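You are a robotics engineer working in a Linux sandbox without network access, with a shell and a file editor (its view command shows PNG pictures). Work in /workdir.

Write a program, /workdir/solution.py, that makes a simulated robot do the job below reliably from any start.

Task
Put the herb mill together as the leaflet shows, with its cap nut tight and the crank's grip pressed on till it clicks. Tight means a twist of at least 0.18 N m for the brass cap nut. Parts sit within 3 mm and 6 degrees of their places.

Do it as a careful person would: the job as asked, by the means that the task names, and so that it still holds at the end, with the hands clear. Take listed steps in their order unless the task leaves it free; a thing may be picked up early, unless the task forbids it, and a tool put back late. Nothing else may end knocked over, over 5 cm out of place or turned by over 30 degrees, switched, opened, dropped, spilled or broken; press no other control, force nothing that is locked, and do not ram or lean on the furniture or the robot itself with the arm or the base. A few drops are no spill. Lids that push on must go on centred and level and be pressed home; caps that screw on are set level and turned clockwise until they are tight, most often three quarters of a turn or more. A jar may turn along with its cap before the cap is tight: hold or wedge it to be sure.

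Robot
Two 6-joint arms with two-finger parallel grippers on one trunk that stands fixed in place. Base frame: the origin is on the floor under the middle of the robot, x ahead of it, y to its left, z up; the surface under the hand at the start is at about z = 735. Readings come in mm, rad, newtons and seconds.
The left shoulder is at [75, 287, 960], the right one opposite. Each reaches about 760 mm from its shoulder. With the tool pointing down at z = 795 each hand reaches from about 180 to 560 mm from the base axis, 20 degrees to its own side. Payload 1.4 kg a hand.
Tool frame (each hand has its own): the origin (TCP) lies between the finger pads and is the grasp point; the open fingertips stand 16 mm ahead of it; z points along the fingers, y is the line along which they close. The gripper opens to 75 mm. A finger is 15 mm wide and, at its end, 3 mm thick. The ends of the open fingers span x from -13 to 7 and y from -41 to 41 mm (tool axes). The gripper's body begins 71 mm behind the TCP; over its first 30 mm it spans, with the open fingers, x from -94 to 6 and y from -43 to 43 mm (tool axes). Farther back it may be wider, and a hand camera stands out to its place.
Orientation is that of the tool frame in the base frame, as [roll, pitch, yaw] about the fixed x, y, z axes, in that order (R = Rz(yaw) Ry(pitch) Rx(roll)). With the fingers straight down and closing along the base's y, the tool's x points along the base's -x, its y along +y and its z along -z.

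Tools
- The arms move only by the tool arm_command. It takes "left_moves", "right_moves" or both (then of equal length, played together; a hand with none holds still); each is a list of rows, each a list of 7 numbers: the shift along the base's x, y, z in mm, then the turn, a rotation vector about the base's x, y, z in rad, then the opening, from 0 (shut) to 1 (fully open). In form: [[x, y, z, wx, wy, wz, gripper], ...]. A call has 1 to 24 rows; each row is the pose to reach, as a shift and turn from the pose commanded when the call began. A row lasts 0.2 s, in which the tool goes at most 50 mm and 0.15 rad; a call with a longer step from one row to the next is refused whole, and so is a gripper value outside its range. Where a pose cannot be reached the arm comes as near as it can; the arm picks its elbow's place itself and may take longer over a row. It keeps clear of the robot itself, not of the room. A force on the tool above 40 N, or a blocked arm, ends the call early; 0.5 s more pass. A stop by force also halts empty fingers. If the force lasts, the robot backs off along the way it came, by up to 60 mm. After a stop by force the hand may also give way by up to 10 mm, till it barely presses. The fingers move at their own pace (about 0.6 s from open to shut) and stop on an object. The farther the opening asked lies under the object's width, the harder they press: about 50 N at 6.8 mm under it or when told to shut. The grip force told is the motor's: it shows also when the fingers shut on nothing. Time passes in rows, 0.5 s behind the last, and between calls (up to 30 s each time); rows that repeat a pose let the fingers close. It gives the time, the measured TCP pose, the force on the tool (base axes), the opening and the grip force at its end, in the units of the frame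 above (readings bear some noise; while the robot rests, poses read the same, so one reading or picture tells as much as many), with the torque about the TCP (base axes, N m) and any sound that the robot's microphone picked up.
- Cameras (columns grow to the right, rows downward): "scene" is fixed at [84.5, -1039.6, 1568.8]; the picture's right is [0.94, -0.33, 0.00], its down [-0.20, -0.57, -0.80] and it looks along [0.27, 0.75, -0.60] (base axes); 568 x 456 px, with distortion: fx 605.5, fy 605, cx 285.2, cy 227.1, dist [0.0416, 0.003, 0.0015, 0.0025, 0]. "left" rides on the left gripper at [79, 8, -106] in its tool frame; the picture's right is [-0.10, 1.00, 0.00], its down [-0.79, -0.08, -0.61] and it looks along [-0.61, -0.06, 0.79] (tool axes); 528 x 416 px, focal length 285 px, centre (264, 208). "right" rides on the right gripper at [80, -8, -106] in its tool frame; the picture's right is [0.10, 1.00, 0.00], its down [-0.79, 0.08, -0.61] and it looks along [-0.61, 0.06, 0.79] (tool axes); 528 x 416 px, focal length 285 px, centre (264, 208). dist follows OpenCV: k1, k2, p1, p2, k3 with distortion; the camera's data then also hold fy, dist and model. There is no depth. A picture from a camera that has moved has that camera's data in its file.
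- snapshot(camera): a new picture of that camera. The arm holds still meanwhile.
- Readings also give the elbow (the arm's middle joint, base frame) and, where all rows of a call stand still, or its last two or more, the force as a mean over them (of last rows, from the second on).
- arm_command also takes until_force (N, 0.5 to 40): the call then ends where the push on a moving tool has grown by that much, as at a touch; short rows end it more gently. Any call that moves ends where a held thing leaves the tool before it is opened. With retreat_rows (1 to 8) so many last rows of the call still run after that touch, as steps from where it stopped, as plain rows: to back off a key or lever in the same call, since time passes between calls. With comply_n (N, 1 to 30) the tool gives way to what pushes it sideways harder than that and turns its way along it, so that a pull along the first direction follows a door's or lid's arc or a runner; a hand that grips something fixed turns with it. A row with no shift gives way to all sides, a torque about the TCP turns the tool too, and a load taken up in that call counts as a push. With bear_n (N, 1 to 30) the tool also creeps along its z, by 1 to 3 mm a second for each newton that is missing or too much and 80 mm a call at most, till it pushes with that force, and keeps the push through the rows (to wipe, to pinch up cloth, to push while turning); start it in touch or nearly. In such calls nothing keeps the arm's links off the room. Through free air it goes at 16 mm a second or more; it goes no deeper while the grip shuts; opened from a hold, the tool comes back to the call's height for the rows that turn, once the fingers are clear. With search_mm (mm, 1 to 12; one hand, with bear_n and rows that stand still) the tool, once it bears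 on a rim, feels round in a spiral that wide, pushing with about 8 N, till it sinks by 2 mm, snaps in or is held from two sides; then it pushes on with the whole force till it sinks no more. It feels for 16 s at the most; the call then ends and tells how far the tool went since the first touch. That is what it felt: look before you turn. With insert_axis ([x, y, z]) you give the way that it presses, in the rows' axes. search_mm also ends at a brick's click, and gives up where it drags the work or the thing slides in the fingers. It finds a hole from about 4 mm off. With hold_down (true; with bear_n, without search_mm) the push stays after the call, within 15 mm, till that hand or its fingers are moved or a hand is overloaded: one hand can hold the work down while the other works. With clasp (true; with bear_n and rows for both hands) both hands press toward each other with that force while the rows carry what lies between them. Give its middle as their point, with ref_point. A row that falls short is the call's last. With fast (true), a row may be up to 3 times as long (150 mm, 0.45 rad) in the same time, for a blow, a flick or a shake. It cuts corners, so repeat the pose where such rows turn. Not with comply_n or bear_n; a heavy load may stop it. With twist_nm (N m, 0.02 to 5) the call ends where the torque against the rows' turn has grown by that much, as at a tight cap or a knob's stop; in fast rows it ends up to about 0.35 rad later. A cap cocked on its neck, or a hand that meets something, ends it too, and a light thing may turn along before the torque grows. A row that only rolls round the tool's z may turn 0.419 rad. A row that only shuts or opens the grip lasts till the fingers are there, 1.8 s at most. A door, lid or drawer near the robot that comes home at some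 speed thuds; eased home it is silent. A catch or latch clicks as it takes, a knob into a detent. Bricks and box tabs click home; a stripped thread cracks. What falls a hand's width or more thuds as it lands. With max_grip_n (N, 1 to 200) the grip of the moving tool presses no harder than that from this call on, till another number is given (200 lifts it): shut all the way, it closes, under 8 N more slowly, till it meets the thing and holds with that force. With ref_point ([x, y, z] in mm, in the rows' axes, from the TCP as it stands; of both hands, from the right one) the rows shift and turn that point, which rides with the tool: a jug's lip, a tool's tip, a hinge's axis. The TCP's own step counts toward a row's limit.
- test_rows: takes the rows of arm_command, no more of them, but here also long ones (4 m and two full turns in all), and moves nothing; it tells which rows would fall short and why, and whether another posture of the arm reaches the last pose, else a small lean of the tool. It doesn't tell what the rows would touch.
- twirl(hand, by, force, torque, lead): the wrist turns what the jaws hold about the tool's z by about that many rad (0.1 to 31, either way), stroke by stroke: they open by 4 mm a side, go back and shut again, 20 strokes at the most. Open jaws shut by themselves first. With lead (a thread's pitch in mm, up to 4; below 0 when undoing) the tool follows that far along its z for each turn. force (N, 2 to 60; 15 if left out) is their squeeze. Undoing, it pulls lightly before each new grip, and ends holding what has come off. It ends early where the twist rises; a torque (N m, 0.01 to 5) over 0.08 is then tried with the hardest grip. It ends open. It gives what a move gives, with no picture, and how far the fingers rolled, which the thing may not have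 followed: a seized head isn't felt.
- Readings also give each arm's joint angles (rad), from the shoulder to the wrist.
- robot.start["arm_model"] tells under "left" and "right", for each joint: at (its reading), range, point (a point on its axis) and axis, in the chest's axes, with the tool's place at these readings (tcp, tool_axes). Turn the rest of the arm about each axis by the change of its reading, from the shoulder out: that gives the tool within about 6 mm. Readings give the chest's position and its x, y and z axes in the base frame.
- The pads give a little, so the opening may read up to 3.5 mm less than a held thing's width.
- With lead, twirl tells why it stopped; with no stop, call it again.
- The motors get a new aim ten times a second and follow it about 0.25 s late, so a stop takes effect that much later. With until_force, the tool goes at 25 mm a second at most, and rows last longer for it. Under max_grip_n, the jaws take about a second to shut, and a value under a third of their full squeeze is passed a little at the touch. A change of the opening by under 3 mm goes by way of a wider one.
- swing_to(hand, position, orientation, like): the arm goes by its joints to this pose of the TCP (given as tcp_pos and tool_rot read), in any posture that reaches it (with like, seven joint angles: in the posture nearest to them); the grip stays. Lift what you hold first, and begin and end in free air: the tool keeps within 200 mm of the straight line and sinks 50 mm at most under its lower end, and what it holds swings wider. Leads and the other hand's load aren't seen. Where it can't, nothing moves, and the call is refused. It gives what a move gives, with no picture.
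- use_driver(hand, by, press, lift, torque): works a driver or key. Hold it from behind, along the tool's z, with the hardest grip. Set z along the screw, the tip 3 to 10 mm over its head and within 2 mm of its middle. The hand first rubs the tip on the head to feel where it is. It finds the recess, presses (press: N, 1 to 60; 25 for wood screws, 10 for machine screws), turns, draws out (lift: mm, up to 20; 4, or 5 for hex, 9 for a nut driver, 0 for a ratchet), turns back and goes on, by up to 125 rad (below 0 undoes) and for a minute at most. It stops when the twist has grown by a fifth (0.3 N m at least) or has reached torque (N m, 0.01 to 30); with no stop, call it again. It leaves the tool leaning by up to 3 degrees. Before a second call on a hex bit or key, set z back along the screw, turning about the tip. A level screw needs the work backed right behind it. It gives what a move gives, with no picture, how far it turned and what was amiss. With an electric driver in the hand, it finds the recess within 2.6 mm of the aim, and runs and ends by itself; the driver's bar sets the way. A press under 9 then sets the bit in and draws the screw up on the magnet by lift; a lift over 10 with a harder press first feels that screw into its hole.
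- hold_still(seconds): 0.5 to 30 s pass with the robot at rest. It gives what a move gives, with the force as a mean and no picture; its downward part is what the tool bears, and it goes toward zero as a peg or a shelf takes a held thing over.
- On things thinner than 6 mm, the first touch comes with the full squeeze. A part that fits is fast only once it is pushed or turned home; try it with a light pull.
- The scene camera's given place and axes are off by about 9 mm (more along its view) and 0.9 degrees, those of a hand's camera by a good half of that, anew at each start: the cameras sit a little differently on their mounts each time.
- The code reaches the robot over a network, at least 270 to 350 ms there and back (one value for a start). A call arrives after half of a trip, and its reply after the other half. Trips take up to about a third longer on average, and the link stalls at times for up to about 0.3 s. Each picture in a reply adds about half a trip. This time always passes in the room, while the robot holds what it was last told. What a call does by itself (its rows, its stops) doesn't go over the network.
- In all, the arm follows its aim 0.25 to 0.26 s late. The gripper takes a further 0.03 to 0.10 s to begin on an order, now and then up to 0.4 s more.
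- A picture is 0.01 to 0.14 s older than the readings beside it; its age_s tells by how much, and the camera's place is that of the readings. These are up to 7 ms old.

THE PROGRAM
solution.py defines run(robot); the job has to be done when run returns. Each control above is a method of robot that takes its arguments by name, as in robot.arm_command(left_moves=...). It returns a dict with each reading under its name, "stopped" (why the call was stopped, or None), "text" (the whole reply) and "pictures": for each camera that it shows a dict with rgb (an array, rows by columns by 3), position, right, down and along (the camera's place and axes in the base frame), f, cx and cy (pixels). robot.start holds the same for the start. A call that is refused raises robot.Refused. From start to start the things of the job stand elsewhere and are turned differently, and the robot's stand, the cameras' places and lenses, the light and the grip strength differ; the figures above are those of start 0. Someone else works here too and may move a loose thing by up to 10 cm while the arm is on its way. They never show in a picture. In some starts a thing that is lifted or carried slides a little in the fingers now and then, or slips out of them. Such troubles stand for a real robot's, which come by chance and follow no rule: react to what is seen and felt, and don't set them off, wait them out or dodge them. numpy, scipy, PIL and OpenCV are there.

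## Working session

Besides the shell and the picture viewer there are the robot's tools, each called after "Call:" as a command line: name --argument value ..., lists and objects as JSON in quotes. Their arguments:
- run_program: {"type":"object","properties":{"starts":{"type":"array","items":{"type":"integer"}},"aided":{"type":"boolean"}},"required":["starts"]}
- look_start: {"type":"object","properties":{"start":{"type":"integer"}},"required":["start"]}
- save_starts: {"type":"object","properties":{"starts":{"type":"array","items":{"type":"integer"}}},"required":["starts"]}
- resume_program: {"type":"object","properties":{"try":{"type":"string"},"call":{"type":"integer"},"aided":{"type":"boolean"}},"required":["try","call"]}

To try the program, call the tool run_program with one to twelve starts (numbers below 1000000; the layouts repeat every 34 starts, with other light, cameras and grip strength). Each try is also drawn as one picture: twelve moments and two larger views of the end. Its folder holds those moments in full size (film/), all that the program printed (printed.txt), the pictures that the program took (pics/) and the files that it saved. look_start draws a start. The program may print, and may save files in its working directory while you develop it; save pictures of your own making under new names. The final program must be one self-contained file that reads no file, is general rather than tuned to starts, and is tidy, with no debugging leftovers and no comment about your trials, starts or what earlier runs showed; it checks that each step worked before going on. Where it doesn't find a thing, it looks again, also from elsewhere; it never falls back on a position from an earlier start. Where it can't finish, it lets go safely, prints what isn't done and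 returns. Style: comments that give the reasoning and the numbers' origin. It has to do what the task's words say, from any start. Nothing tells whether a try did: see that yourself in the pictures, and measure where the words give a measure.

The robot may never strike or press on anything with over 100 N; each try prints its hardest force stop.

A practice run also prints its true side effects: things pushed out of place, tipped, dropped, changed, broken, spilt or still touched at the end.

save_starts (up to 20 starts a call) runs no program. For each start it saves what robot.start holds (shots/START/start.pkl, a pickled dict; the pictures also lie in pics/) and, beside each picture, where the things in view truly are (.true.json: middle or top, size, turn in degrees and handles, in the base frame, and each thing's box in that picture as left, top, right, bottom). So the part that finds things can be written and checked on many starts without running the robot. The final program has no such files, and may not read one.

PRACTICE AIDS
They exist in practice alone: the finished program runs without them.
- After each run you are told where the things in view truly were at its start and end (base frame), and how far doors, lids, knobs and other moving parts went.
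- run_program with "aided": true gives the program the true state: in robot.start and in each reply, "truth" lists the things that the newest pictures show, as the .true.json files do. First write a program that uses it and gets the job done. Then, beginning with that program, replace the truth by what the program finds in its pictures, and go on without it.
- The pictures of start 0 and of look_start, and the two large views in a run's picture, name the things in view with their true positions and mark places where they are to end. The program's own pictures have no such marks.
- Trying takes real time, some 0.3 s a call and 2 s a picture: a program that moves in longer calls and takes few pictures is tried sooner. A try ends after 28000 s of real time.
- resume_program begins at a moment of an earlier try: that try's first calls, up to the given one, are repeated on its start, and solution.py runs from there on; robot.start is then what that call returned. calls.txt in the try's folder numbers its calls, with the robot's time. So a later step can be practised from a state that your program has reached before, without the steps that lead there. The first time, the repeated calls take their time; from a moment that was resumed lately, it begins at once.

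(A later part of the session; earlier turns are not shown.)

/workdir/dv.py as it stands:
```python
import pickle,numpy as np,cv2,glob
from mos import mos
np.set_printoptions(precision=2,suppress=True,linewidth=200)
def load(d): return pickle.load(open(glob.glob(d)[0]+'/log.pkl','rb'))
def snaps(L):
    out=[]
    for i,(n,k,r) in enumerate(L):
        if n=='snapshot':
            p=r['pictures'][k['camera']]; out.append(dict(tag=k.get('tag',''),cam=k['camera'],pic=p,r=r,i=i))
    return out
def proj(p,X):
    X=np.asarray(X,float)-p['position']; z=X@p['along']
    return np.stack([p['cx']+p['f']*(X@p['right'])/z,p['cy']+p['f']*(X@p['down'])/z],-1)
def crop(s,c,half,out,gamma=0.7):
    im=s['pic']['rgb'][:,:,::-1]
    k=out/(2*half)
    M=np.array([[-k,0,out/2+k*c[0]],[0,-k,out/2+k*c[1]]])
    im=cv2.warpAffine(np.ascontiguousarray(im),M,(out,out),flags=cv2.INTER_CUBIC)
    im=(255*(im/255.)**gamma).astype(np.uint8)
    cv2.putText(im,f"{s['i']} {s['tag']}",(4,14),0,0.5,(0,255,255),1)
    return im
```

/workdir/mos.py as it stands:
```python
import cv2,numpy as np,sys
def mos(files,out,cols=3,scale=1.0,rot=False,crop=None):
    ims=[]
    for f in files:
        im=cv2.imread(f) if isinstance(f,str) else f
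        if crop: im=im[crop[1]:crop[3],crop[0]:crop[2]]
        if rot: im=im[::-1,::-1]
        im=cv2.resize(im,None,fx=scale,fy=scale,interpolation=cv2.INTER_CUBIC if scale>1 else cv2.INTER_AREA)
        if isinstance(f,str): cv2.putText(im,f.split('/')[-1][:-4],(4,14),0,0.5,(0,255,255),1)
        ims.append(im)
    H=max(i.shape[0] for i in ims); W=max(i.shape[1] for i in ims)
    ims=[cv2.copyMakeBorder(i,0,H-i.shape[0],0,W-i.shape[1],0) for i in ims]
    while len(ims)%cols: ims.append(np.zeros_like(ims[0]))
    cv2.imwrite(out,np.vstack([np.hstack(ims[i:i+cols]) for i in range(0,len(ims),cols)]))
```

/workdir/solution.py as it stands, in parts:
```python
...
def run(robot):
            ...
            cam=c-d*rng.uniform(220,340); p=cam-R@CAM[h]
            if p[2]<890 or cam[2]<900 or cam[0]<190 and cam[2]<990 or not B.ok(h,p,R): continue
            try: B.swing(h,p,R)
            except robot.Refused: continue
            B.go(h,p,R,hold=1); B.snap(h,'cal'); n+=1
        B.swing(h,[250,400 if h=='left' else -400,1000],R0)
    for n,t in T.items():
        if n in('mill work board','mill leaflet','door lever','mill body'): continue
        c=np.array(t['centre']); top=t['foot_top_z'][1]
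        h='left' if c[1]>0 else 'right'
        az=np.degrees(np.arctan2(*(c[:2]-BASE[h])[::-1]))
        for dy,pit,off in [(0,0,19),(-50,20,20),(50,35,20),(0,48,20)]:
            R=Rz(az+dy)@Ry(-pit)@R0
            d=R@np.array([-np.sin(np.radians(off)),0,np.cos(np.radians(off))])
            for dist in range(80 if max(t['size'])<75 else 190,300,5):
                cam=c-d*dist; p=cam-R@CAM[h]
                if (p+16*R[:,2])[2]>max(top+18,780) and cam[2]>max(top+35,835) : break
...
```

Call:
run_program --starts '[14,21,33]' --aided true

```text
start 14: the program ran to its end; ended at 405 s after 302 calls; force stops 0; side effects: none; picture: runs/006_start14/film.png
truly, at the start (base frame, mm): mill body middle [409.0, 32.0, 786.0], turned 0.0 degrees; brass screen middle [372.0, 223.0, 751.0], turned -30.0 degrees; ring burr middle [477.0, 387.0, 759.0], turned 2.0 degrees; cone burr middle [350.0, 357.0, 799.0], turned 52.0 degrees; red hopper middle [596.0, 46.0, 769.0], turned 156.0 degrees; hopper lid middle [575.0, -273.0, 756.0], turned -153.0 degrees; white spacer middle [514.0, 187.0, 751.0], turned -157.0 degrees; crank middle [461.0, -266.0, 757.0], turned -75.0 degrees; catch box middle [628.0, -112.0, 761.0], turned 178.0 degrees; brass cap nut middle [300.0, -248.0, 747.0], turned 176.0 degrees; crank grip middle [346.0, -234.0, 762.0], turned -178.0 degrees; mill work board middle [461.0, 16.0, 745.0], turned -90.0 degrees
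truly, at the end (base frame, mm): mill body middle [409.0, 32.0, 786.0], turned 0.0 degrees; brass screen middle [372.0, 223.0, 751.0], turned -30.0 degrees; ring burr middle [477.0, 387.0, 759.0], turned 2.0 degrees; cone burr middle [350.0, 357.0, 799.0], turned 52.0 degrees; red hopper middle [588.0, 40.0, 769.0], turned 158.0 degrees; hopper lid middle [575.0, -273.0, 756.0], turned -153.0 degrees; white spacer middle [514.0, 187.0, 751.0], turned -157.0 degrees; crank middle [461.0, -266.0, 757.0], turned -75.0 degrees; catch box middle [628.0, -112.0, 761.0], turned 178.0 degrees; brass cap nut middle [300.0, -248.0, 747.0], turned 176.0 degrees; crank grip middle [346.0, -234.0, 762.0], turned -178.0 degrees; mill work board middle [461.0, 16.0, 745.0], turned -90.0 degrees
truly, parts that move: door lever turns from 0 (shut) to 40 (open) degrees: -0 at the start, -0 to -0 on the way, -0 at the end
!! None ["left hand out of reach, approached as far as the arm can: row 15 (row 15: the arm can't take that pose from this posture; short by 18.0 mm and 0.017 rad)"]
!! None ["right hand out of reach, approached as far as the arm can: row 14 (row 14: the arm can't take that pose from this posture; short by 9.0 mm and 0.017 rad)"]

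start 21: the program ran to its end; ended at 389 s after 286 calls; force stops 0; side effects: none; picture: runs/006_start21/film.png
truly, at the start (base frame, mm): mill body middle [414.0, -121.0, 786.0], turned -5.0 degrees; brass screen middle [285.0, 280.0, 751.0], turned -94.0 degrees; ring burr middle [279.0, 59.0, 759.0], turned 160.0 degrees; cone burr middle [251.0, -42.0, 799.0], turned -48.0 degrees; red hopper middle [475.0, 62.0, 769.0], turned -25.0 degrees; hopper lid middle [424.0, -266.0, 756.0], turned -90.0 degrees; white spacer middle [472.0, 202.0, 751.0], turned 47.0 degrees; crank middle [306.0, -362.0, 757.0], turned -11.0 degrees; catch box middle [248.0, -247.0, 763.0], turned -162.0 degrees; brass cap nut middle [327.0, -464.0, 754.0], turned -45.0 degrees; crank grip middle [535.0, -299.0, 753.0], turned 156.0 degrees; mill work board middle [349.0, -96.0, 745.0], turned -90.0 degrees
truly, at the end (base frame, mm): mill body middle [414.0, -121.0, 786.0], turned -5.0 degrees; brass screen middle [285.0, 280.0, 751.0], turned -94.0 degrees; ring burr middle [279.0, 59.0, 759.0], turned 160.0 degrees; cone burr middle [251.0, -42.0, 799.0], turned -48.0 degrees; red hopper middle [475.0, 62.0, 769.0], turned -25.0 degrees; hopper lid middle [424.0, -266.0, 756.0], turned -90.0 degrees; white spacer middle [472.0, 202.0, 751.0], turned 47.0 degrees; crank middle [306.0, -362.0, 757.0], turned -11.0 degrees; catch box middle [248.0, -247.0, 763.0], turned -162.0 degrees; brass cap nut middle [327.0, -464.0, 754.0], turned -45.0 degrees; crank grip middle [535.0, -299.0, 753.0], turned 156.0 degrees; mill work board middle [349.0, -96.0, 745.0], turned -90.0 degrees; mill leaflet middle [740.0, -195.0, 868.0], turned -73.0 degrees
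truly, parts that move: door lever turns from 0 (shut) to 40 (open) degrees: -0 at the start, -0 to -0 on the way, -0 at the end

start 33: the program ran to its end; ended at 399 s after 302 calls; force stops 0; side effects: none; picture: runs/006_start33/film.png
truly, at the start (base frame, mm): mill body middle [471.0, -84.0, 786.0], turned -90.0 degrees; brass screen middle [327.0, 138.0, 751.0], turned -161.0 degrees; ring burr middle [344.0, -48.0, 759.0], turned -2.0 degrees; cone burr middle [486.0, 252.0, 799.0], turned 59.0 degrees; red hopper middle [425.0, 72.0, 769.0], turned 92.0 degrees; hopper lid middle [541.0, -263.0, 756.0], turned 26.0 degrees; white spacer middle [268.0, 27.0, 751.0], turned 52.0 degrees; crank middle [284.0, -392.0, 757.0], turned -35.0 degrees; catch box middle [268.0, -248.0, 763.0], turned -8.0 degrees; brass cap nut middle [250.0, -145.0, 747.0], turned -167.0 degrees; crank grip middle [433.0, -366.0, 762.0], turned -73.0 degrees; mill work board middle [411.0, -84.0, 745.0], turned -90.0 degrees
truly, at the end (base frame, mm): mill body middle [471.0, -84.0, 786.0], turned -90.0 degrees; brass screen middle [327.0, 138.0, 751.0], turned -161.0 degrees; ring burr middle [344.0, -48.0, 759.0], turned -2.0 degrees; cone burr middle [486.0, 252.0, 799.0], turned 59.0 degrees; red hopper middle [425.0, 72.0, 769.0], turned 92.0 degrees; hopper lid middle [541.0, -263.0, 756.0], turned 26.0 degrees; white spacer middle [348.0, 4.0, 751.0], turned 50.0 degrees; crank middle [284.0, -392.0, 757.0], turned -35.0 degrees; catch box middle [268.0, -248.0, 763.0], turned -8.0 degrees; brass cap nut middle [250.0, -145.0, 747.0], turned -167.0 degrees; crank grip middle [433.0, -366.0, 762.0], turned -73.0 degrees; mill work board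 middle [411.0, -84.0, 745.0], turned -90.0 degrees; mill leaflet middle [786.0, -139.0, 868.0], turned -101.0 degrees
truly, parts that move: door lever turns from 0 (shut) to 40 (open) degrees: -0 at the start, -0 to -0 on the way, -0 at the end
```

```bash
cd /workdir; python3 -c "
from dv import *
S=snaps(load('runs/006_start33'))
S2=snaps(load('runs/006_start21'))
def sel(S,*n): return [s for s in S if s['tag'].startswith(n)]
ims=[cv2.resize(crop(s,(264,208),264,528),None,fx=1,fy=1)[56:-56] for s in sel(S,'grip')]
ims=[ims[i] for i in (4,1,3,9,6,8)]
mos(ims,'v/a.png',3)
ims=[crop(s,(262,105),110,400) for s in sel(S,'cal')[:8]+sel(S2,'cal')[24:28]]
mos(ims,'v/b.png',4)
"
```

```text
(no output)
```

View /workdir/v/a.png

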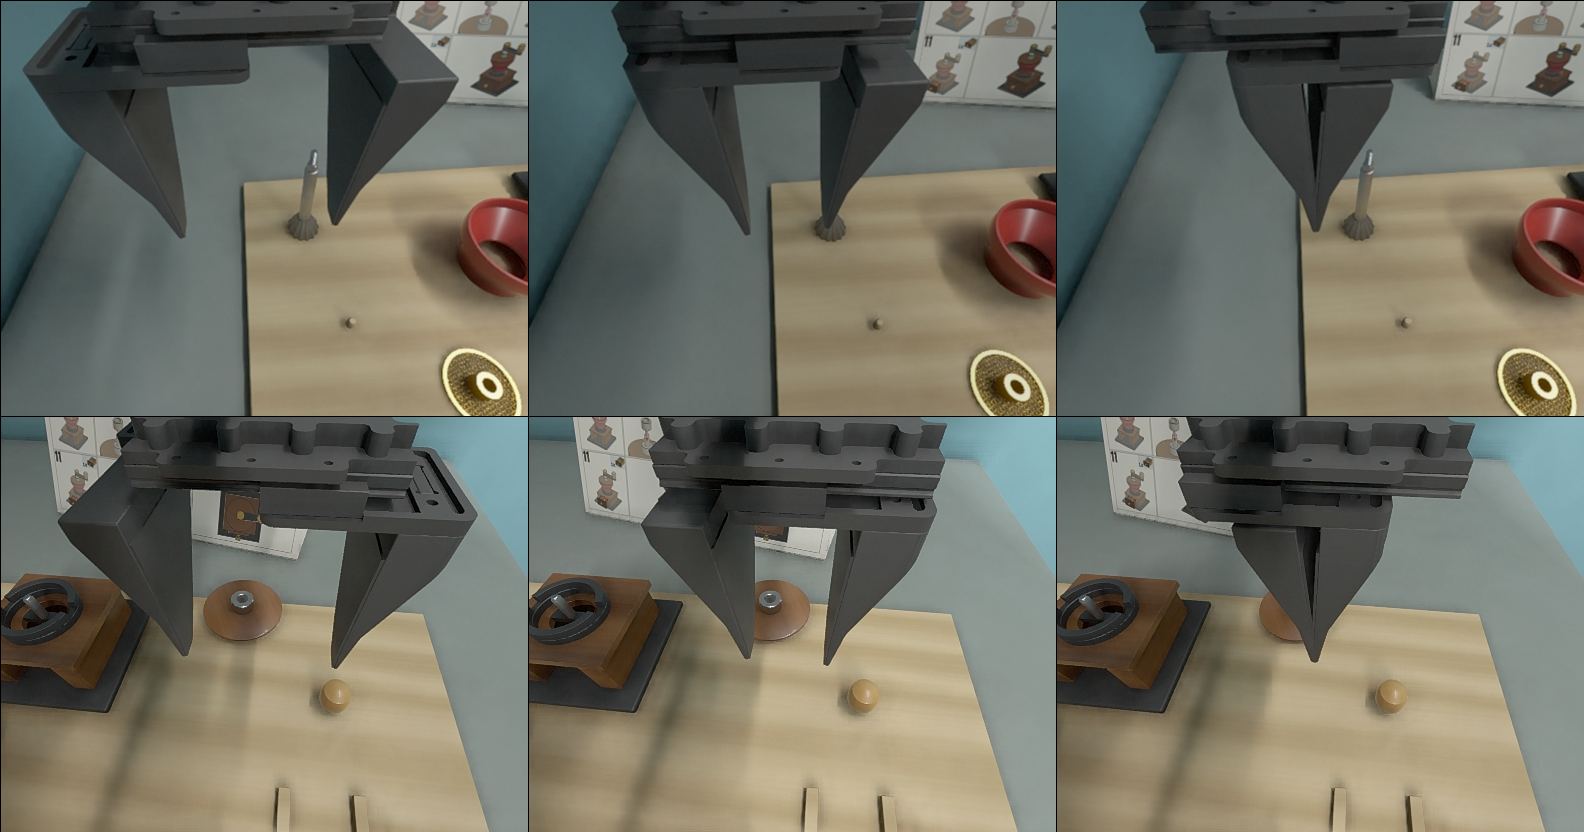

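View /workdir/v/b.png

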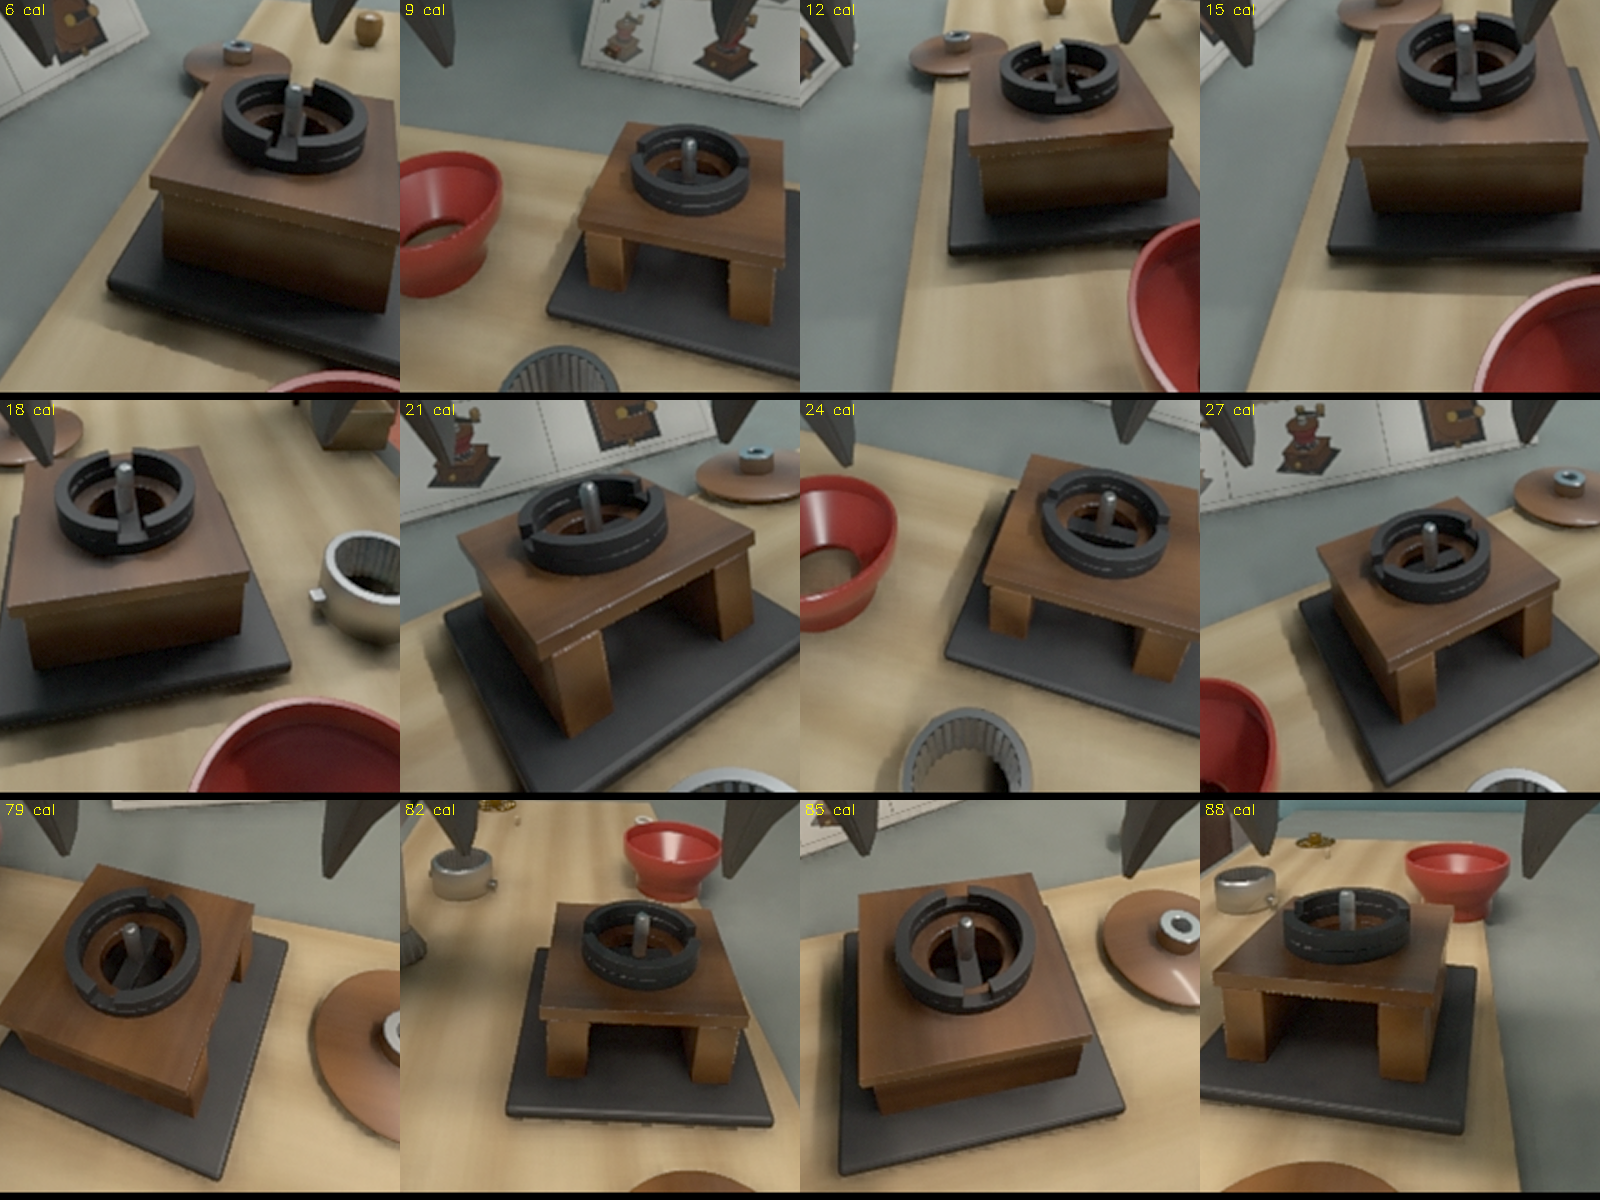

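```bash
mkdir -p /workdir/src; cd /workdir; cat > src/a_geom.py <<'E'
import itertools
from types import SimpleNamespace

import cv2
import numpy as np
from scipy.spatial.transform import Rotation

# ---------------------------------------------------------------------------
# Poses: 4x4 matrices, in mm. Angles are in degrees unless they are joint angles.
# ---------------------------------------------------------------------------

UP = np.array([0.0, 0.0, 1.0])


def rodrigues(vector):
    return cv2.Rodrigues(np.asarray(vector, float))[0]


def rotvec(matrix):
    return Rotation.from_matrix(matrix).as_rotvec()


def rot_x(angle):
    return rodrigues([np.radians(angle), 0, 0])


def rot_y(angle):
    return rodrigues([0, np.radians(angle), 0])


def rot_z(angle):
    return rodrigues([0, 0, np.radians(angle)])


def pose(place=(0, 0, 0), turn=None):
    out = np.eye(4)
    out[:3, 3] = place
    if turn is not None:
        out[:3, :3] = turn
    return out


def inv(T):
    return pose(-T[:3, :3].T @ T[:3, 3], T[:3, :3].T)


def apply(T, points):
    return np.asarray(points, float) @ T[:3, :3].T + T[:3, 3]


def shifted(T, by):
    return pose(T[:3, 3] + by, T[:3, :3])


def nudged(T, step):
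    """T shifted by step[:3] and turned about its own origin by step[3:] (outer axes)."""
    return pose(T[:3, 3] + step[:3], rodrigues(step[3:]) @ T[:3, :3])


def gap(to, start):
    """The step that nudges `start` onto `to`."""
    return np.r_[to[:3, 3] - start[:3, 3], rotvec(to[:3, :3] @ start[:3, :3].T)]


def norm(vector):
    return float(np.linalg.norm(vector))


def unit(vector):
    return np.asarray(vector, float) / max(norm(vector), 1e-9)


def wrap(angle, period=360.0):
    return (angle + period / 2) % period - period / 2


def heading(vector):
    return float(np.degrees(np.arctan2(vector[1], vector[0])))


def yaw_of(T):
    return heading([T[0, 0] + T[1, 1], T[1, 0] - T[0, 1]])


def tilt_of(T):
    return float(np.degrees(np.arccos(np.clip(T[2, 2], -1, 1))))


def swing_between(a, b):
    """The least rotation that takes direction a to direction b."""
    axis = np.cross(a, b)
    return rodrigues(unit(axis) * np.arctan2(norm(axis), a @ b))


E
cat > src/b_shape.py <<'E'
# ---------------------------------------------------------------------------
# Shapes: the edges that a camera can see of a thing, and its solids, which hide edges.
# ---------------------------------------------------------------------------

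class Shape:
    def __init__(self, spacing=1.5):
        self.spacing = spacing
        self.points = np.zeros((0, 3))
        self.tangents = np.zeros((0, 3))
        self.strands = np.zeros(0, int)     # which line or circle each point lies on
        self.curved = []                    # turned surfaces: their outline depends on the view
        self.solids = []

    def _add(self, points, tangents):
        number = self.strands.max(initial=-1) + 1
        self.points = np.vstack([self.points, points])
        self.tangents = np.vstack([self.tangents, tangents])
        self.strands = np.r_[self.strands, np.full(len(points), number)]

    def _along(self, length):
        count = max(2, int(length / self.spacing + 0.37))
        return (np.arange(count)[:, None] + 0.5) / count

    def line(self, a, b):
        a, b = np.asarray(a, float), np.asarray(b, float)
        share = self._along(norm(b - a))
        self._add(a + share * (b - a), np.tile(unit(b - a), (len(share), 1)))
        return self

    def circle(self, radius, z, frame=np.eye(4), arc=(0, 360)):
        first, last = np.radians(arc)
        angle = first + (last - first) * self._along(radius * (last - first))[:, 0]
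        cos, sin, zero = np.cos(angle), np.sin(angle), 0 * angle
        self._add(apply(frame, np.c_[radius * cos, radius * sin, z + zero]),
                  np.c_[-sin, cos, zero] @ frame[:3, :3].T)
        return self

    def prism(self, corners, low, high, edges=True, uprights=True):
        """An upright prism over a convex polygon whose corners run anticlockwise."""
        corners = np.asarray(corners, float)
        following = np.roll(corners, -1, 0)
        if edges:
            for a, b in zip(corners, following):
                self.line([*a, low], [*b, low]).line([*a, high], [*b, high])
                if uprights:
                    self.line([*a, low], [*a, high])
        normals = (following - corners)[:, ::-1] * [1, -1]
        normals /= np.linalg.norm(normals, axis=1)[:, None]
        limits = (normals * corners).sum(1) - 0.3
        self.solids.append(lambda X: (X[:, 2] > low + 0.3) & (X[:, 2] < high - 0.3)
                           & (X[:, :2] @ normals.T < limits).all(1))
        return self

    def box(self, x0, x1, y0, y1, low, high, edges=True):
        return self.prism([(x0, y0), (x1, y0), (x1, y1), (x0, y1)], low, high, edges)

    def lathe(self, profile, circles, outlines, frame=np.eye(4)):
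        """A turned solid. profile: the (radius, z) corners of its section; circles: those
        corners that show as an edge; outlines: those sides (from corner i to the next)
        whose outline shows."""
        profile = np.asarray(profile, float)
        for i in circles:
            self.circle(*profile[i], frame)
        for i in outlines:
            a, b = profile[i], profile[i + 1]
            self.curved.append((frame, a + self._along(norm(b - a)) * (b - a), unit(b - a)[::-1] * [1, -1]))
        # The section as a raster of 0.2 mm, shaved by 0.4 mm so that edges don't hide themselves.
        base = profile[:, 1].min() - 1
        mirrored = np.where(profile[:, :1] == 0, profile - [1, 0], profile)
        section = np.zeros((int(np.ptp(profile[:, 1]) * 5) + 12, int(profile[:, 0].max() * 5) + 8), np.uint8)
        cv2.fillPoly(section, [np.round((mirrored - [0, base]) * 5).astype(np.int32)], 1)
        section = cv2.erode(section, cv2.getStructuringElement(cv2.MORPH_ELLIPSE, (5, 5))) > 0
        back = inv(frame)

        def inside(X):
            X = apply(back, X)
            row = np.clip((X[:, 2] - base) * 5 + 0.5, 0, section.shape[0] - 1).astype(int)
            col = np.minimum(np.hypot(X[:, 0], X[:, 1]) * 5 + 0.5, section.shape[1] - 1).astype(int)
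            return section[row, col]
        self.solids.append(inside)
        return self

    def contour(self, eye):
        """Edge points as seen from `eye`, each with the normal of the plane through the eye
        that touches the edge there, its strand, and whether the edge is there at all."""
        points, normals, strands = [self.points], [np.cross(self.tangents, self.points - eye)], [self.strands]
        present = [np.ones(len(self.points), bool)]
        for number, (frame, samples, (n_r, n_z)) in enumerate(self.curved):
            local = apply(inv(frame), eye)
            r, z = samples.T
            cos = (n_r * r + n_z * (z - local[2])) / (n_r * np.hypot(*local[:2]) + 1e-9)
            for side in (0, 1):
                angle = np.arctan2(local[1], local[0]) + (2 * side - 1) * np.arccos(np.clip(cos, -1, 1))
                c, s = np.cos(angle), np.sin(angle)
                points.append(apply(frame, np.c_[r * c, r * s, z]))
                normals.append(np.c_[n_r * c, n_r * s, n_z + 0 * c] @ frame[:3, :3].T)
                strands.append(np.full(len(r), 500 + 2 * number + side))
                present.append(np.abs(cos) < 0.97)
        return np.vstack(points), np.vstack(normals), np.concatenate(strands), np.concatenate(present)

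    def hides(self, points, eye):
        """Which of the points this shape hides from the eye: rays are probed every 1.5 mm."""
        low, high = self.bounds()
        rays = eye - points
        rays /= np.linalg.norm(rays, axis=1)[:, None]
        ends = (np.array([low, high])[:, None] - points) / np.where(np.abs(rays) < 1e-6, 1e-6, rays)
        near, far = np.maximum(ends.min(0).max(1), 0), ends.max(0).min(1)
        steps = np.arange(0.7, norm(high - low), 1.5)
        ray, step = np.nonzero(near[:, None] + steps < far[:, None])
        probes = points[ray] + rays[ray] * (near[ray] + steps[step])[:, None]
        hidden = np.zeros(len(points), bool)
        for solid in self.solids:
            hidden[ray[solid(probes)]] = True
        return hidden

    def bounds(self):
        if not hasattr(self, 'limits'):
            cloud = np.vstack([self.contour(np.array(eye))[0] for eye in ([1e4, 0, 1.0], [0, 1e4, 1.0])])
            self.limits = cloud.min(0) - 1, cloud.max(0) + 1
        return self.limits


E
cat > dfit.py <<'E'
# development bundle adjuster: camera poses + shape dimensions
exec(open('/workdir/src/a_geom.py').read()); exec(open('/workdir/src/b_shape.py').read())
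from dv import *
class V:
    def __init__(s,sn):
        p=sn['pic']; s.sn=sn; s.rgb=p['rgb']; s.f=p['f']; s.c=np.array([p['cx'],p['cy']])
        s.T0=pose(p['position'],Rotation.from_matrix(np.c_[p['right'],p['down'],p['along']]).as_matrix()); s.T=s.T0.copy()
        s.im=cv2.GaussianBlur(np.sqrt(s.rgb.astype(np.float32))*16,(0,0),0.6)
        s.mask=np.zeros(s.rgb.shape[:2],np.uint8)
        s.mask[172:,:]=1
    def px(s,Xc): return s.c+s.f*Xc[...,:2]/Xc[...,2:]
    def grad(s):
        gx=cv2.Scharr(s.im,-1,1,0)/32; gy=cv2.Scharr(s.im,-1,0,1)/32
        a,b,c=(gx*gx).sum(2),(gx*gy).sum(2),(gy*gy).sum(2)
        out=[]
        for k in range(12):
            t=np.pi*k/12; C,S=np.cos(t),np.sin(t)
            m=np.sqrt(np.maximum(a*C*C+2*b*C*S+c*S*S,0)); o=np.sqrt(np.maximum(a*S*S-2*b*C*S+c*C*C,0))
            e=np.maximum(m-o,0); e=e/(e+5); e[s.mask>0]=0.15
            out.append(np.pad(cv2.GaussianBlur(e,(0,0),1.0),100,constant_values=0.15))
        return out
def visible(v,sh,To):
    M=inv(v.T)@To; eye=inv(M)[:3,3]
    X,N,st,ok=sh.contour(eye); ok=ok&~sh.hides(X,eye)
    Xc=apply(M,X); uv=v.px(Xc); n=(N@M[:3,:3].T)[:,:2]; n/=np.linalg.norm(n,axis=1)[:,None]+1e-9
    ok&=(uv[:,0]>3)&(uv[:,1]>3)&(uv[:,0]<524)&(uv[:,1]<412)
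    ok[ok]&=v.mask[uv[ok,1].astype(int),uv[ok,0].astype(int)]==0
    return X,uv,n,ok
def coarse(v,sh,To,rad=35):
    G=v.grad(); best=None; T=v.T.copy()
    d=To[:3,3]-T[:3,3]
    for roll in (-4,-2,0,2,4):
      for sc in (-0.04,0,0.04):
        v.T=nudged(T,np.r_[d*sc,unit(d)*np.radians(roll)])
        X,uv,n,ok=visible(v,sh,To); S=np.zeros((2*rad+1,2*rad+1),np.float32)
        for (x,y),k in zip(np.round(uv[ok]).astype(int)+100,np.round(np.arctan2(n[ok,1],n[ok,0])*12/np.pi).astype(int)%12):
            S+=G[k][y-rad:y+rad+1,x-rad:x+rad+1]
        S/=max(ok.sum(),1); y,x=np.unravel_index(S.argmax(),S.shape)
        if best is None or S.max()>best[0]:
            m=uv[ok].mean(0); a=np.r_[(m-v.c)/v.f,1]; b=np.r_[(m+[x-rad,y-rad]-v.c)/v.f,1]
            best=(S.max(),v.T@pose(turn=swing_between(unit(b),unit(a))))
    v.T=best[1]; return best[0]
def edges(v,uv,n,rad):
    s=np.arange(-rad-1,rad+1.01,0.5); t=n[:,::-1]*[1,-1]
    acc=0
    for k in (-1,0,1):
        P=(uv[:,None]+s[None,:,None]*n[:,None]+k*t[:,None]-0.5).astype(np.float32)
        acc=acc+cv2.remap(v.im,P[...,0],P[...,1],cv2.INTER_CUBIC,borderMode=cv2.BORDER_REPLICATE)/3
    g=np.linalg.norm(acc[:,2:]-acc[:,:-2],axis=2); s=s[1:-1]
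    pk=(g[:,1:-1]>=g[:,:-2])&(g[:,1:-1]>g[:,2:])
    gm=g[:,1:-1]; off=s[1:-1]+0.25*(g[:,:-2]-g[:,2:])/np.minimum(g[:,:-2]-2*gm+g[:,2:],-1e-6)
    sc=pk*gm/(gm+8)*np.exp(-0.5*(np.where(pk,off,0)/(0.6*rad))**2)
    j=sc.argmax(1); i=np.arange(len(j))
    return np.where(pk[i,j],off[i,j],0), np.where(pk[i,j],gm[i,j]/(gm[i,j]+8),0)
def bundle(items,build,dims,free,rads=(5,4,3,2,2,1.5,1.5),sig=(30,0.2),dsig=3):
    dims=dict(dims)
    for rad in rads:
        sh=build(dims); pert=[build({**dims,k:dims[k]+1e-3}) for k in free]; nd=len(free)
        H=np.eye(nd)/dsig**2; b=np.zeros(nd); back=[]; rr=[]
        for v,To in items:
            X,uv,n,ok=visible(v,sh,To); M=inv(v.T)@To; eye=inv(M)[:3,3]
            X,uv,n=X[ok],uv[ok],n[ok]
            if len(X)<10: continue
            r,w=edges(v,uv,n,rad); w=w/(1+(r/(0.3*rad))**2)
            Xc=apply(M,X); g=np.c_[n,-(n*Xc[:,:2]).sum(1)/Xc[:,2]]*v.f/Xc[:,2:]
            go=g@M[:3,:3]; gw=go@To[:3,:3].T; Xw=X@To[:3,:3].T
            J=np.c_[gw,np.cross(Xw,gw)]
            Jd=np.array([((p.contour(eye)[0][ok]-X)*go).sum(1)*1e3 for p in pert]).reshape(nd,len(X)).T
            Hc=(J.T*w)@J+np.diag([1/sig[0]**2]*3+[1/sig[1]**2]*3); bc=(J.T*w)@r; C=(J.T*w)@Jd
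            Hi=np.linalg.inv(Hc); H+=(Jd.T*w)@Jd-C.T@Hi@C; b+=(Jd.T*w)@r-C.T@Hi@bc
            back.append((v,To,Hi,bc,C)); v.q=np.mean(np.abs(r[w>0.1])<0.6)*np.mean(w>0.1); rr.append(v.q)
        dd=np.linalg.solve(H,b) if nd else np.zeros(0)
        for k,x in zip(free,dd): dims[k]+=x
        for v,To,Hi,bc,C in back:
            st=Hi@(bc-C@dd); v.T=To@inv(nudged(To,st))@v.T
    print('q',np.round(np.mean(rr),2),{k:round(float(dims[k]),2) for k in free})
    return dims
def show(v,sh,To,out=440,half=None,dots=True):
    X,uv,n,ok=visible(v,sh,To)
    if ok.sum()==0: return np.zeros((out,out,3),np.uint8)
    lo,hi=uv[ok].min(0),uv[ok].max(0); c=(lo+hi)/2; half=half or (hi-lo).max()/2+12
    im=crop(v.sn,c-0.5,half,out); k=out/(2*half)
    if dots:
        for p in uv[ok]: cv2.circle(im,tuple(np.round((out/2-k*(p-c))*16).astype(int).tolist()),12,(0,255,0),-1,cv2.LINE_AA,4)
    return im
def truth(L):
    T={}
    for n,k,r in L:
        for t in r.get('truth',[]): T[t['name']]=t
    return T
def tpose(t): return pose([*t['centre'][:2],t['foot_top_z'][0]],rot_z(t['yaw']))
E
cat > m_mill.py <<'E'
from dfit import *
def mill(d):
    d=SimpleNamespace(**d); s=Shape(2.0)
    s.box(-70,70,-70,70,0,d.zb)
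    s.box(-d.w,-d.o,-d.wf,d.wb,d.zb,d.zu,False).box(d.o,d.w,-d.wf,d.wb,d.zb,d.zu,False).box(-d.w,d.w,d.wb-10,d.wb,d.zb,d.zu,False)
    for x in (-1,1):
        for a,y in ((d.w,-d.wf),(d.o,-d.wf),(d.w,d.wb)): s.line([x*a,y,d.zb],[x*a,y,d.zu])
        s.line([x*d.w,-d.wf,d.zb],[x*d.w,d.wb,d.zb]).line([x*d.w,-d.wf,d.zb],[x*d.o,-d.wf,d.zb])
    s.line([-d.w,d.wb,d.zb],[d.w,d.wb,d.zb])
    s.box(-d.t,d.t,-d.tf,d.tb,d.zu,d.zt)
    s.lathe([(d.ri,d.zt),(d.ro,d.zt),(d.ro,d.zc),(d.ri,d.zc)],[1],[1])
    for r in (d.ri,d.ro):
        a=np.degrees(np.arcsin(d.n/r))
        s.circle(r,d.zc,arc=(a,180-a)).circle(r,d.zc,arc=(180+a,360-a))
    for x in (-1,1):
        for y in (-1,1): s.line([x*np.sqrt(d.ri**2-d.n**2),y*d.n,d.zc],[x*np.sqrt(d.ro**2-d.n**2),y*d.n,d.zc])
    s.lathe([(0,d.zt),(d.rp,d.zt),(d.rp,d.zp-3),(d.rq,d.zp),(0,d.zp)],[3],[1,2])
    return s
D=dict(zb=8,w=50,o=29,wf=50,wb=50,zu=50,t=53,tf=53,tb=53,zt=58,ri=29,ro=36,zc=74,n=6,rp=4,rq=2,zp=84)
if __name__=='__main__':
    items=[]
    for st in (14,21,33):
        L=load(f'runs/006_start{st}'); To=tpose(truth(L)['mill body'])
        for s in snaps(L):
            if s['tag']=='cal': items.append((V(s),To))
    sh=mill(D); sub=items[::4]
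    for v,To in sub: coarse(v,sh,To)
    D=bundle(sub,mill,D,[],(6,5,4))
    D=bundle(sub,mill,D,list(D),(5,5,4,4,3,3,2,2))
    sh=mill(D)
    mos([show(v,sh,To) for v,To in sub[::3]],'v/a.png',4)
E
time python3 m_mill.py
```

```text
q 0.44 {}
q 0.83 {'zb': 5.58, 'w': 49.59, 'o': 28.88, 'wf': 49.7, 'wb': 50.05, 'zu': 47.17, 't': 54.33, 'tf': 50.35, 'tb': 54.25, 'zt': 54.9, 'ri': 28.36, 'ro': 34.99, 'zc': 70.87, 'n': 6.02, 'rp': 4.19, 'rq': 3.01, 'zp': 81.03}
real	0m20.631s
user	0m34.311s
sys	0m1.128s
```

View /workdir/v/a.png

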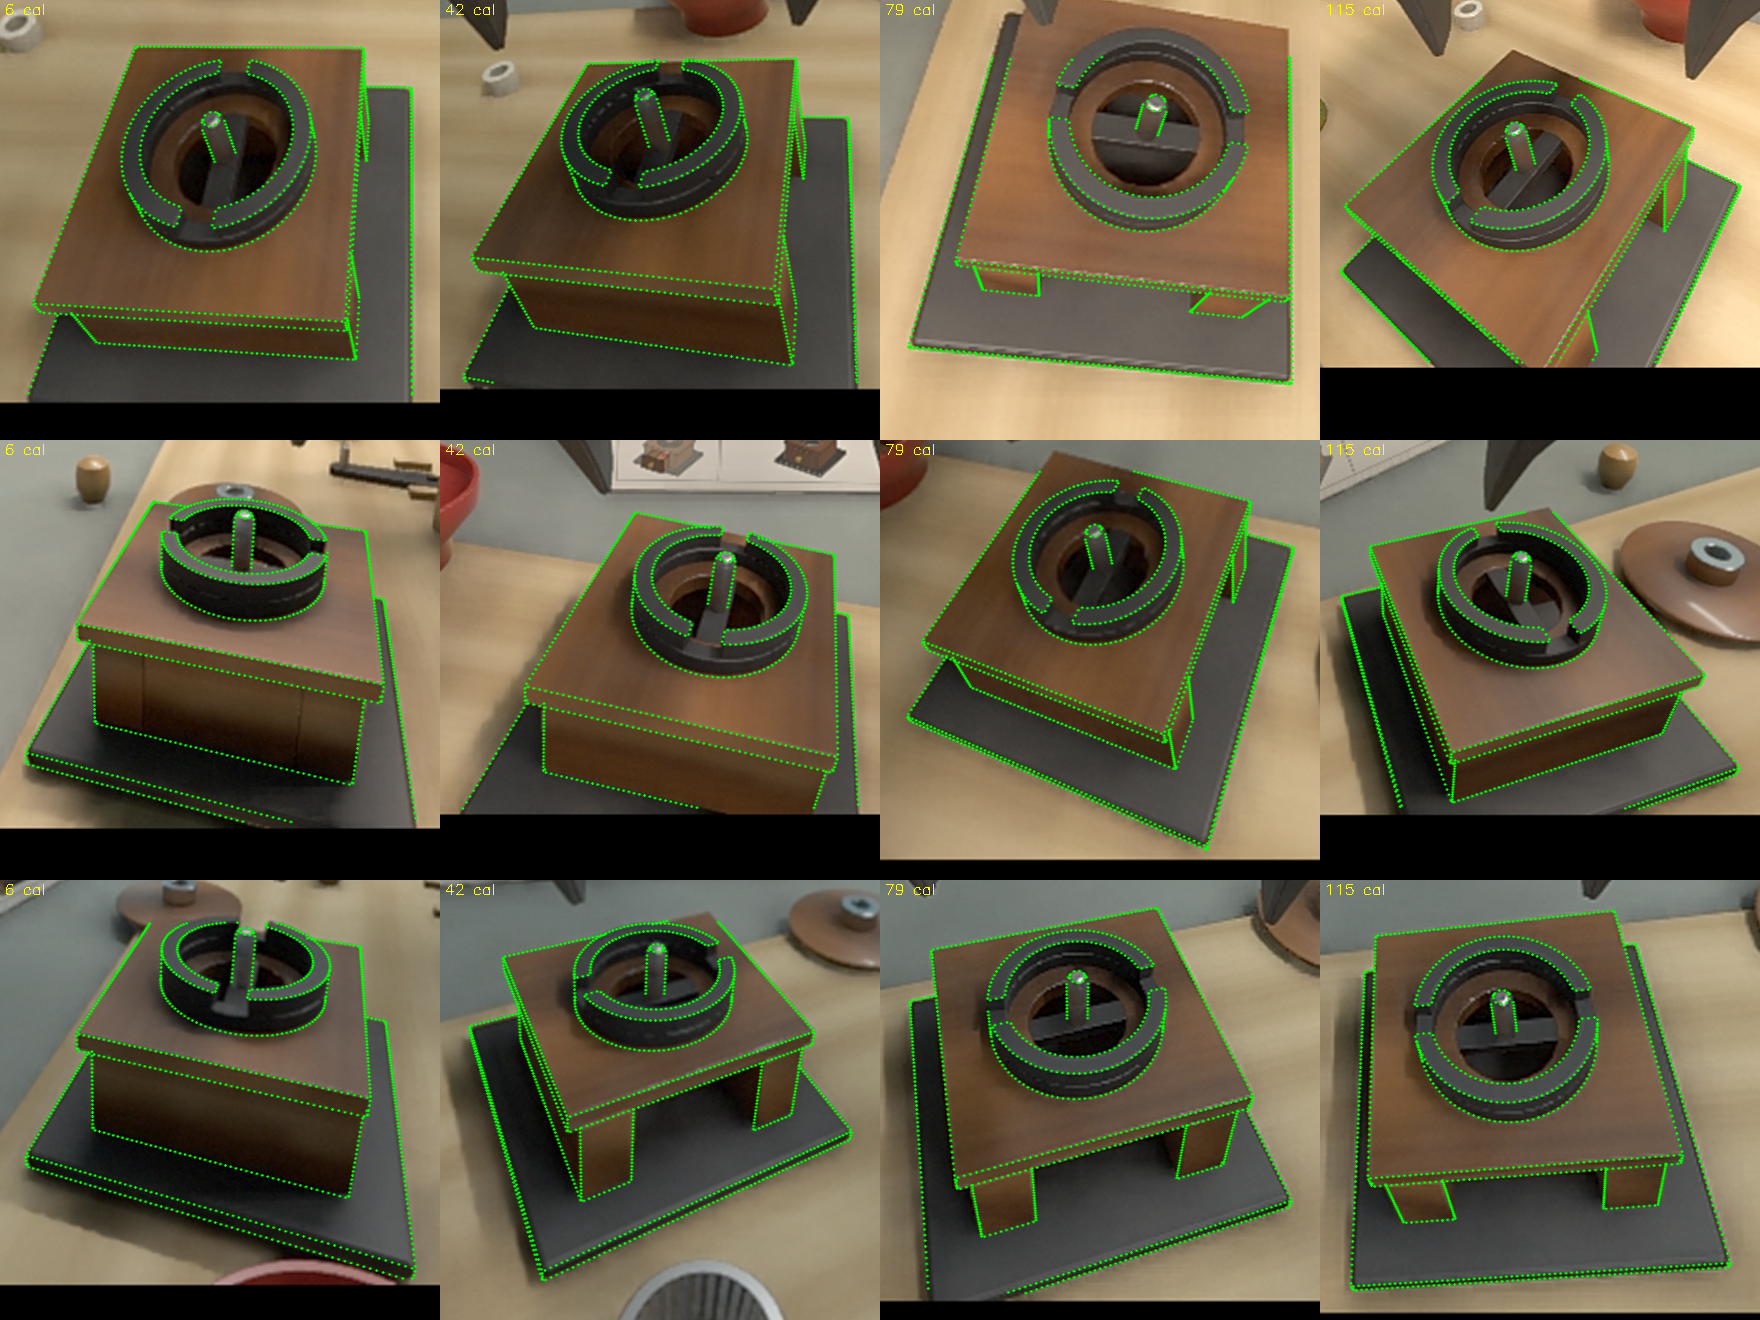

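```bash
cd /workdir; export OPENBLAS_NUM_THREADS=1; sed -i 's/s.box(-70,70,-70,70,0,d.zb)/s.box(-d.b,d.b,-d.b,d.b,d.z0,d.z1)/; s/^D=dict.*/D=dict(b=69.3,z0=1,z1=7.5,zb=8,w=49.6,o=29,wf=49.6,wb=50,zu=49.6,t=54,tf=50,tb=54,zt=57.4,ri=28.3,ro=35,zc=73.4,n=6,rp=4,rq=2.8,zp=83.6)/' m_mill.py; cat > m2.py <<'E'
from m_mill import *
items=[];meta=[]
for st in (14,21,33):
    L=load(f'runs/006_start{st}'); To=tpose(truth(L)['mill body'])
    for s in snaps(L):
        if s['tag']=='cal': items.append((V(s),To)); meta.append(st)
sh=mill(D)
for v,To in items: coarse(v,sh,To,45)
D=bundle(items,mill,D,[],(6,5,4,3))
good=[it for it in items if it[0].q>0.8]; print(len(good))
D=bundle(good[::2],mill,D,[k for k in D if k not in('zb','t')],(3,2,2,1.5,1.5))
D=bundle(items,mill,D,[],(3,2,2,1.5))
out=[dict(st=st,h=v.sn['cam'],T=v.T,T0=v.T0,q=v.q,r={k:x for k,x in v.sn['r'].items() if k not in('pictures','truth')}) for (v,To),st in zip(items,meta)]
pickle.dump(out,open('cal.pkl','wb'))
for o in out[:72]:
    g=gap(o['T'],o['T0']); print(o['st'],o['h'][0],round(o['q'],2),g[:3],np.degrees(o['T0'][:3,:3].T@g[3:]),np.array(o['r'][o['h']+'_joint angles']))
E
time python3 m2.py
```

```text
q 0.75 {}
51
q 0.91 {'b': 69.43, 'z0': 0.93, 'z1': 6.52, 'w': 49.55, 'o': 28.78, 'wf': 49.4, 'wb': 50.08, 'zu': 47.74, 'tf': 49.92, 'tb': 54.06, 'zt': 55.39, 'ri': 28.27, 'ro': 34.82, 'zc': 71.36, 'n': 6.14, 'rp': 4.16, 'rq': 2.89, 'zp': 81.29}
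q 0.83 {}Traceback (most recent call last):
  File "/workdir/m2.py", line 16, in <module>
    g=gap(o['T'],o['T0']); print(o['st'],o['h'][0],round(o['q'],2),g[:3],np.degrees(o['T0'][:3,:3].T@g[3:]),np.array(o['r'][o['h']+'_joint angles']))
                                                                                                                     ~~~~~~^^^^^^^^^^^^^^^^^^^^^^^^
KeyError: 'left_joint angles'

real	1m16.949s
user	1m13.079s
sys	0m2.254s
```

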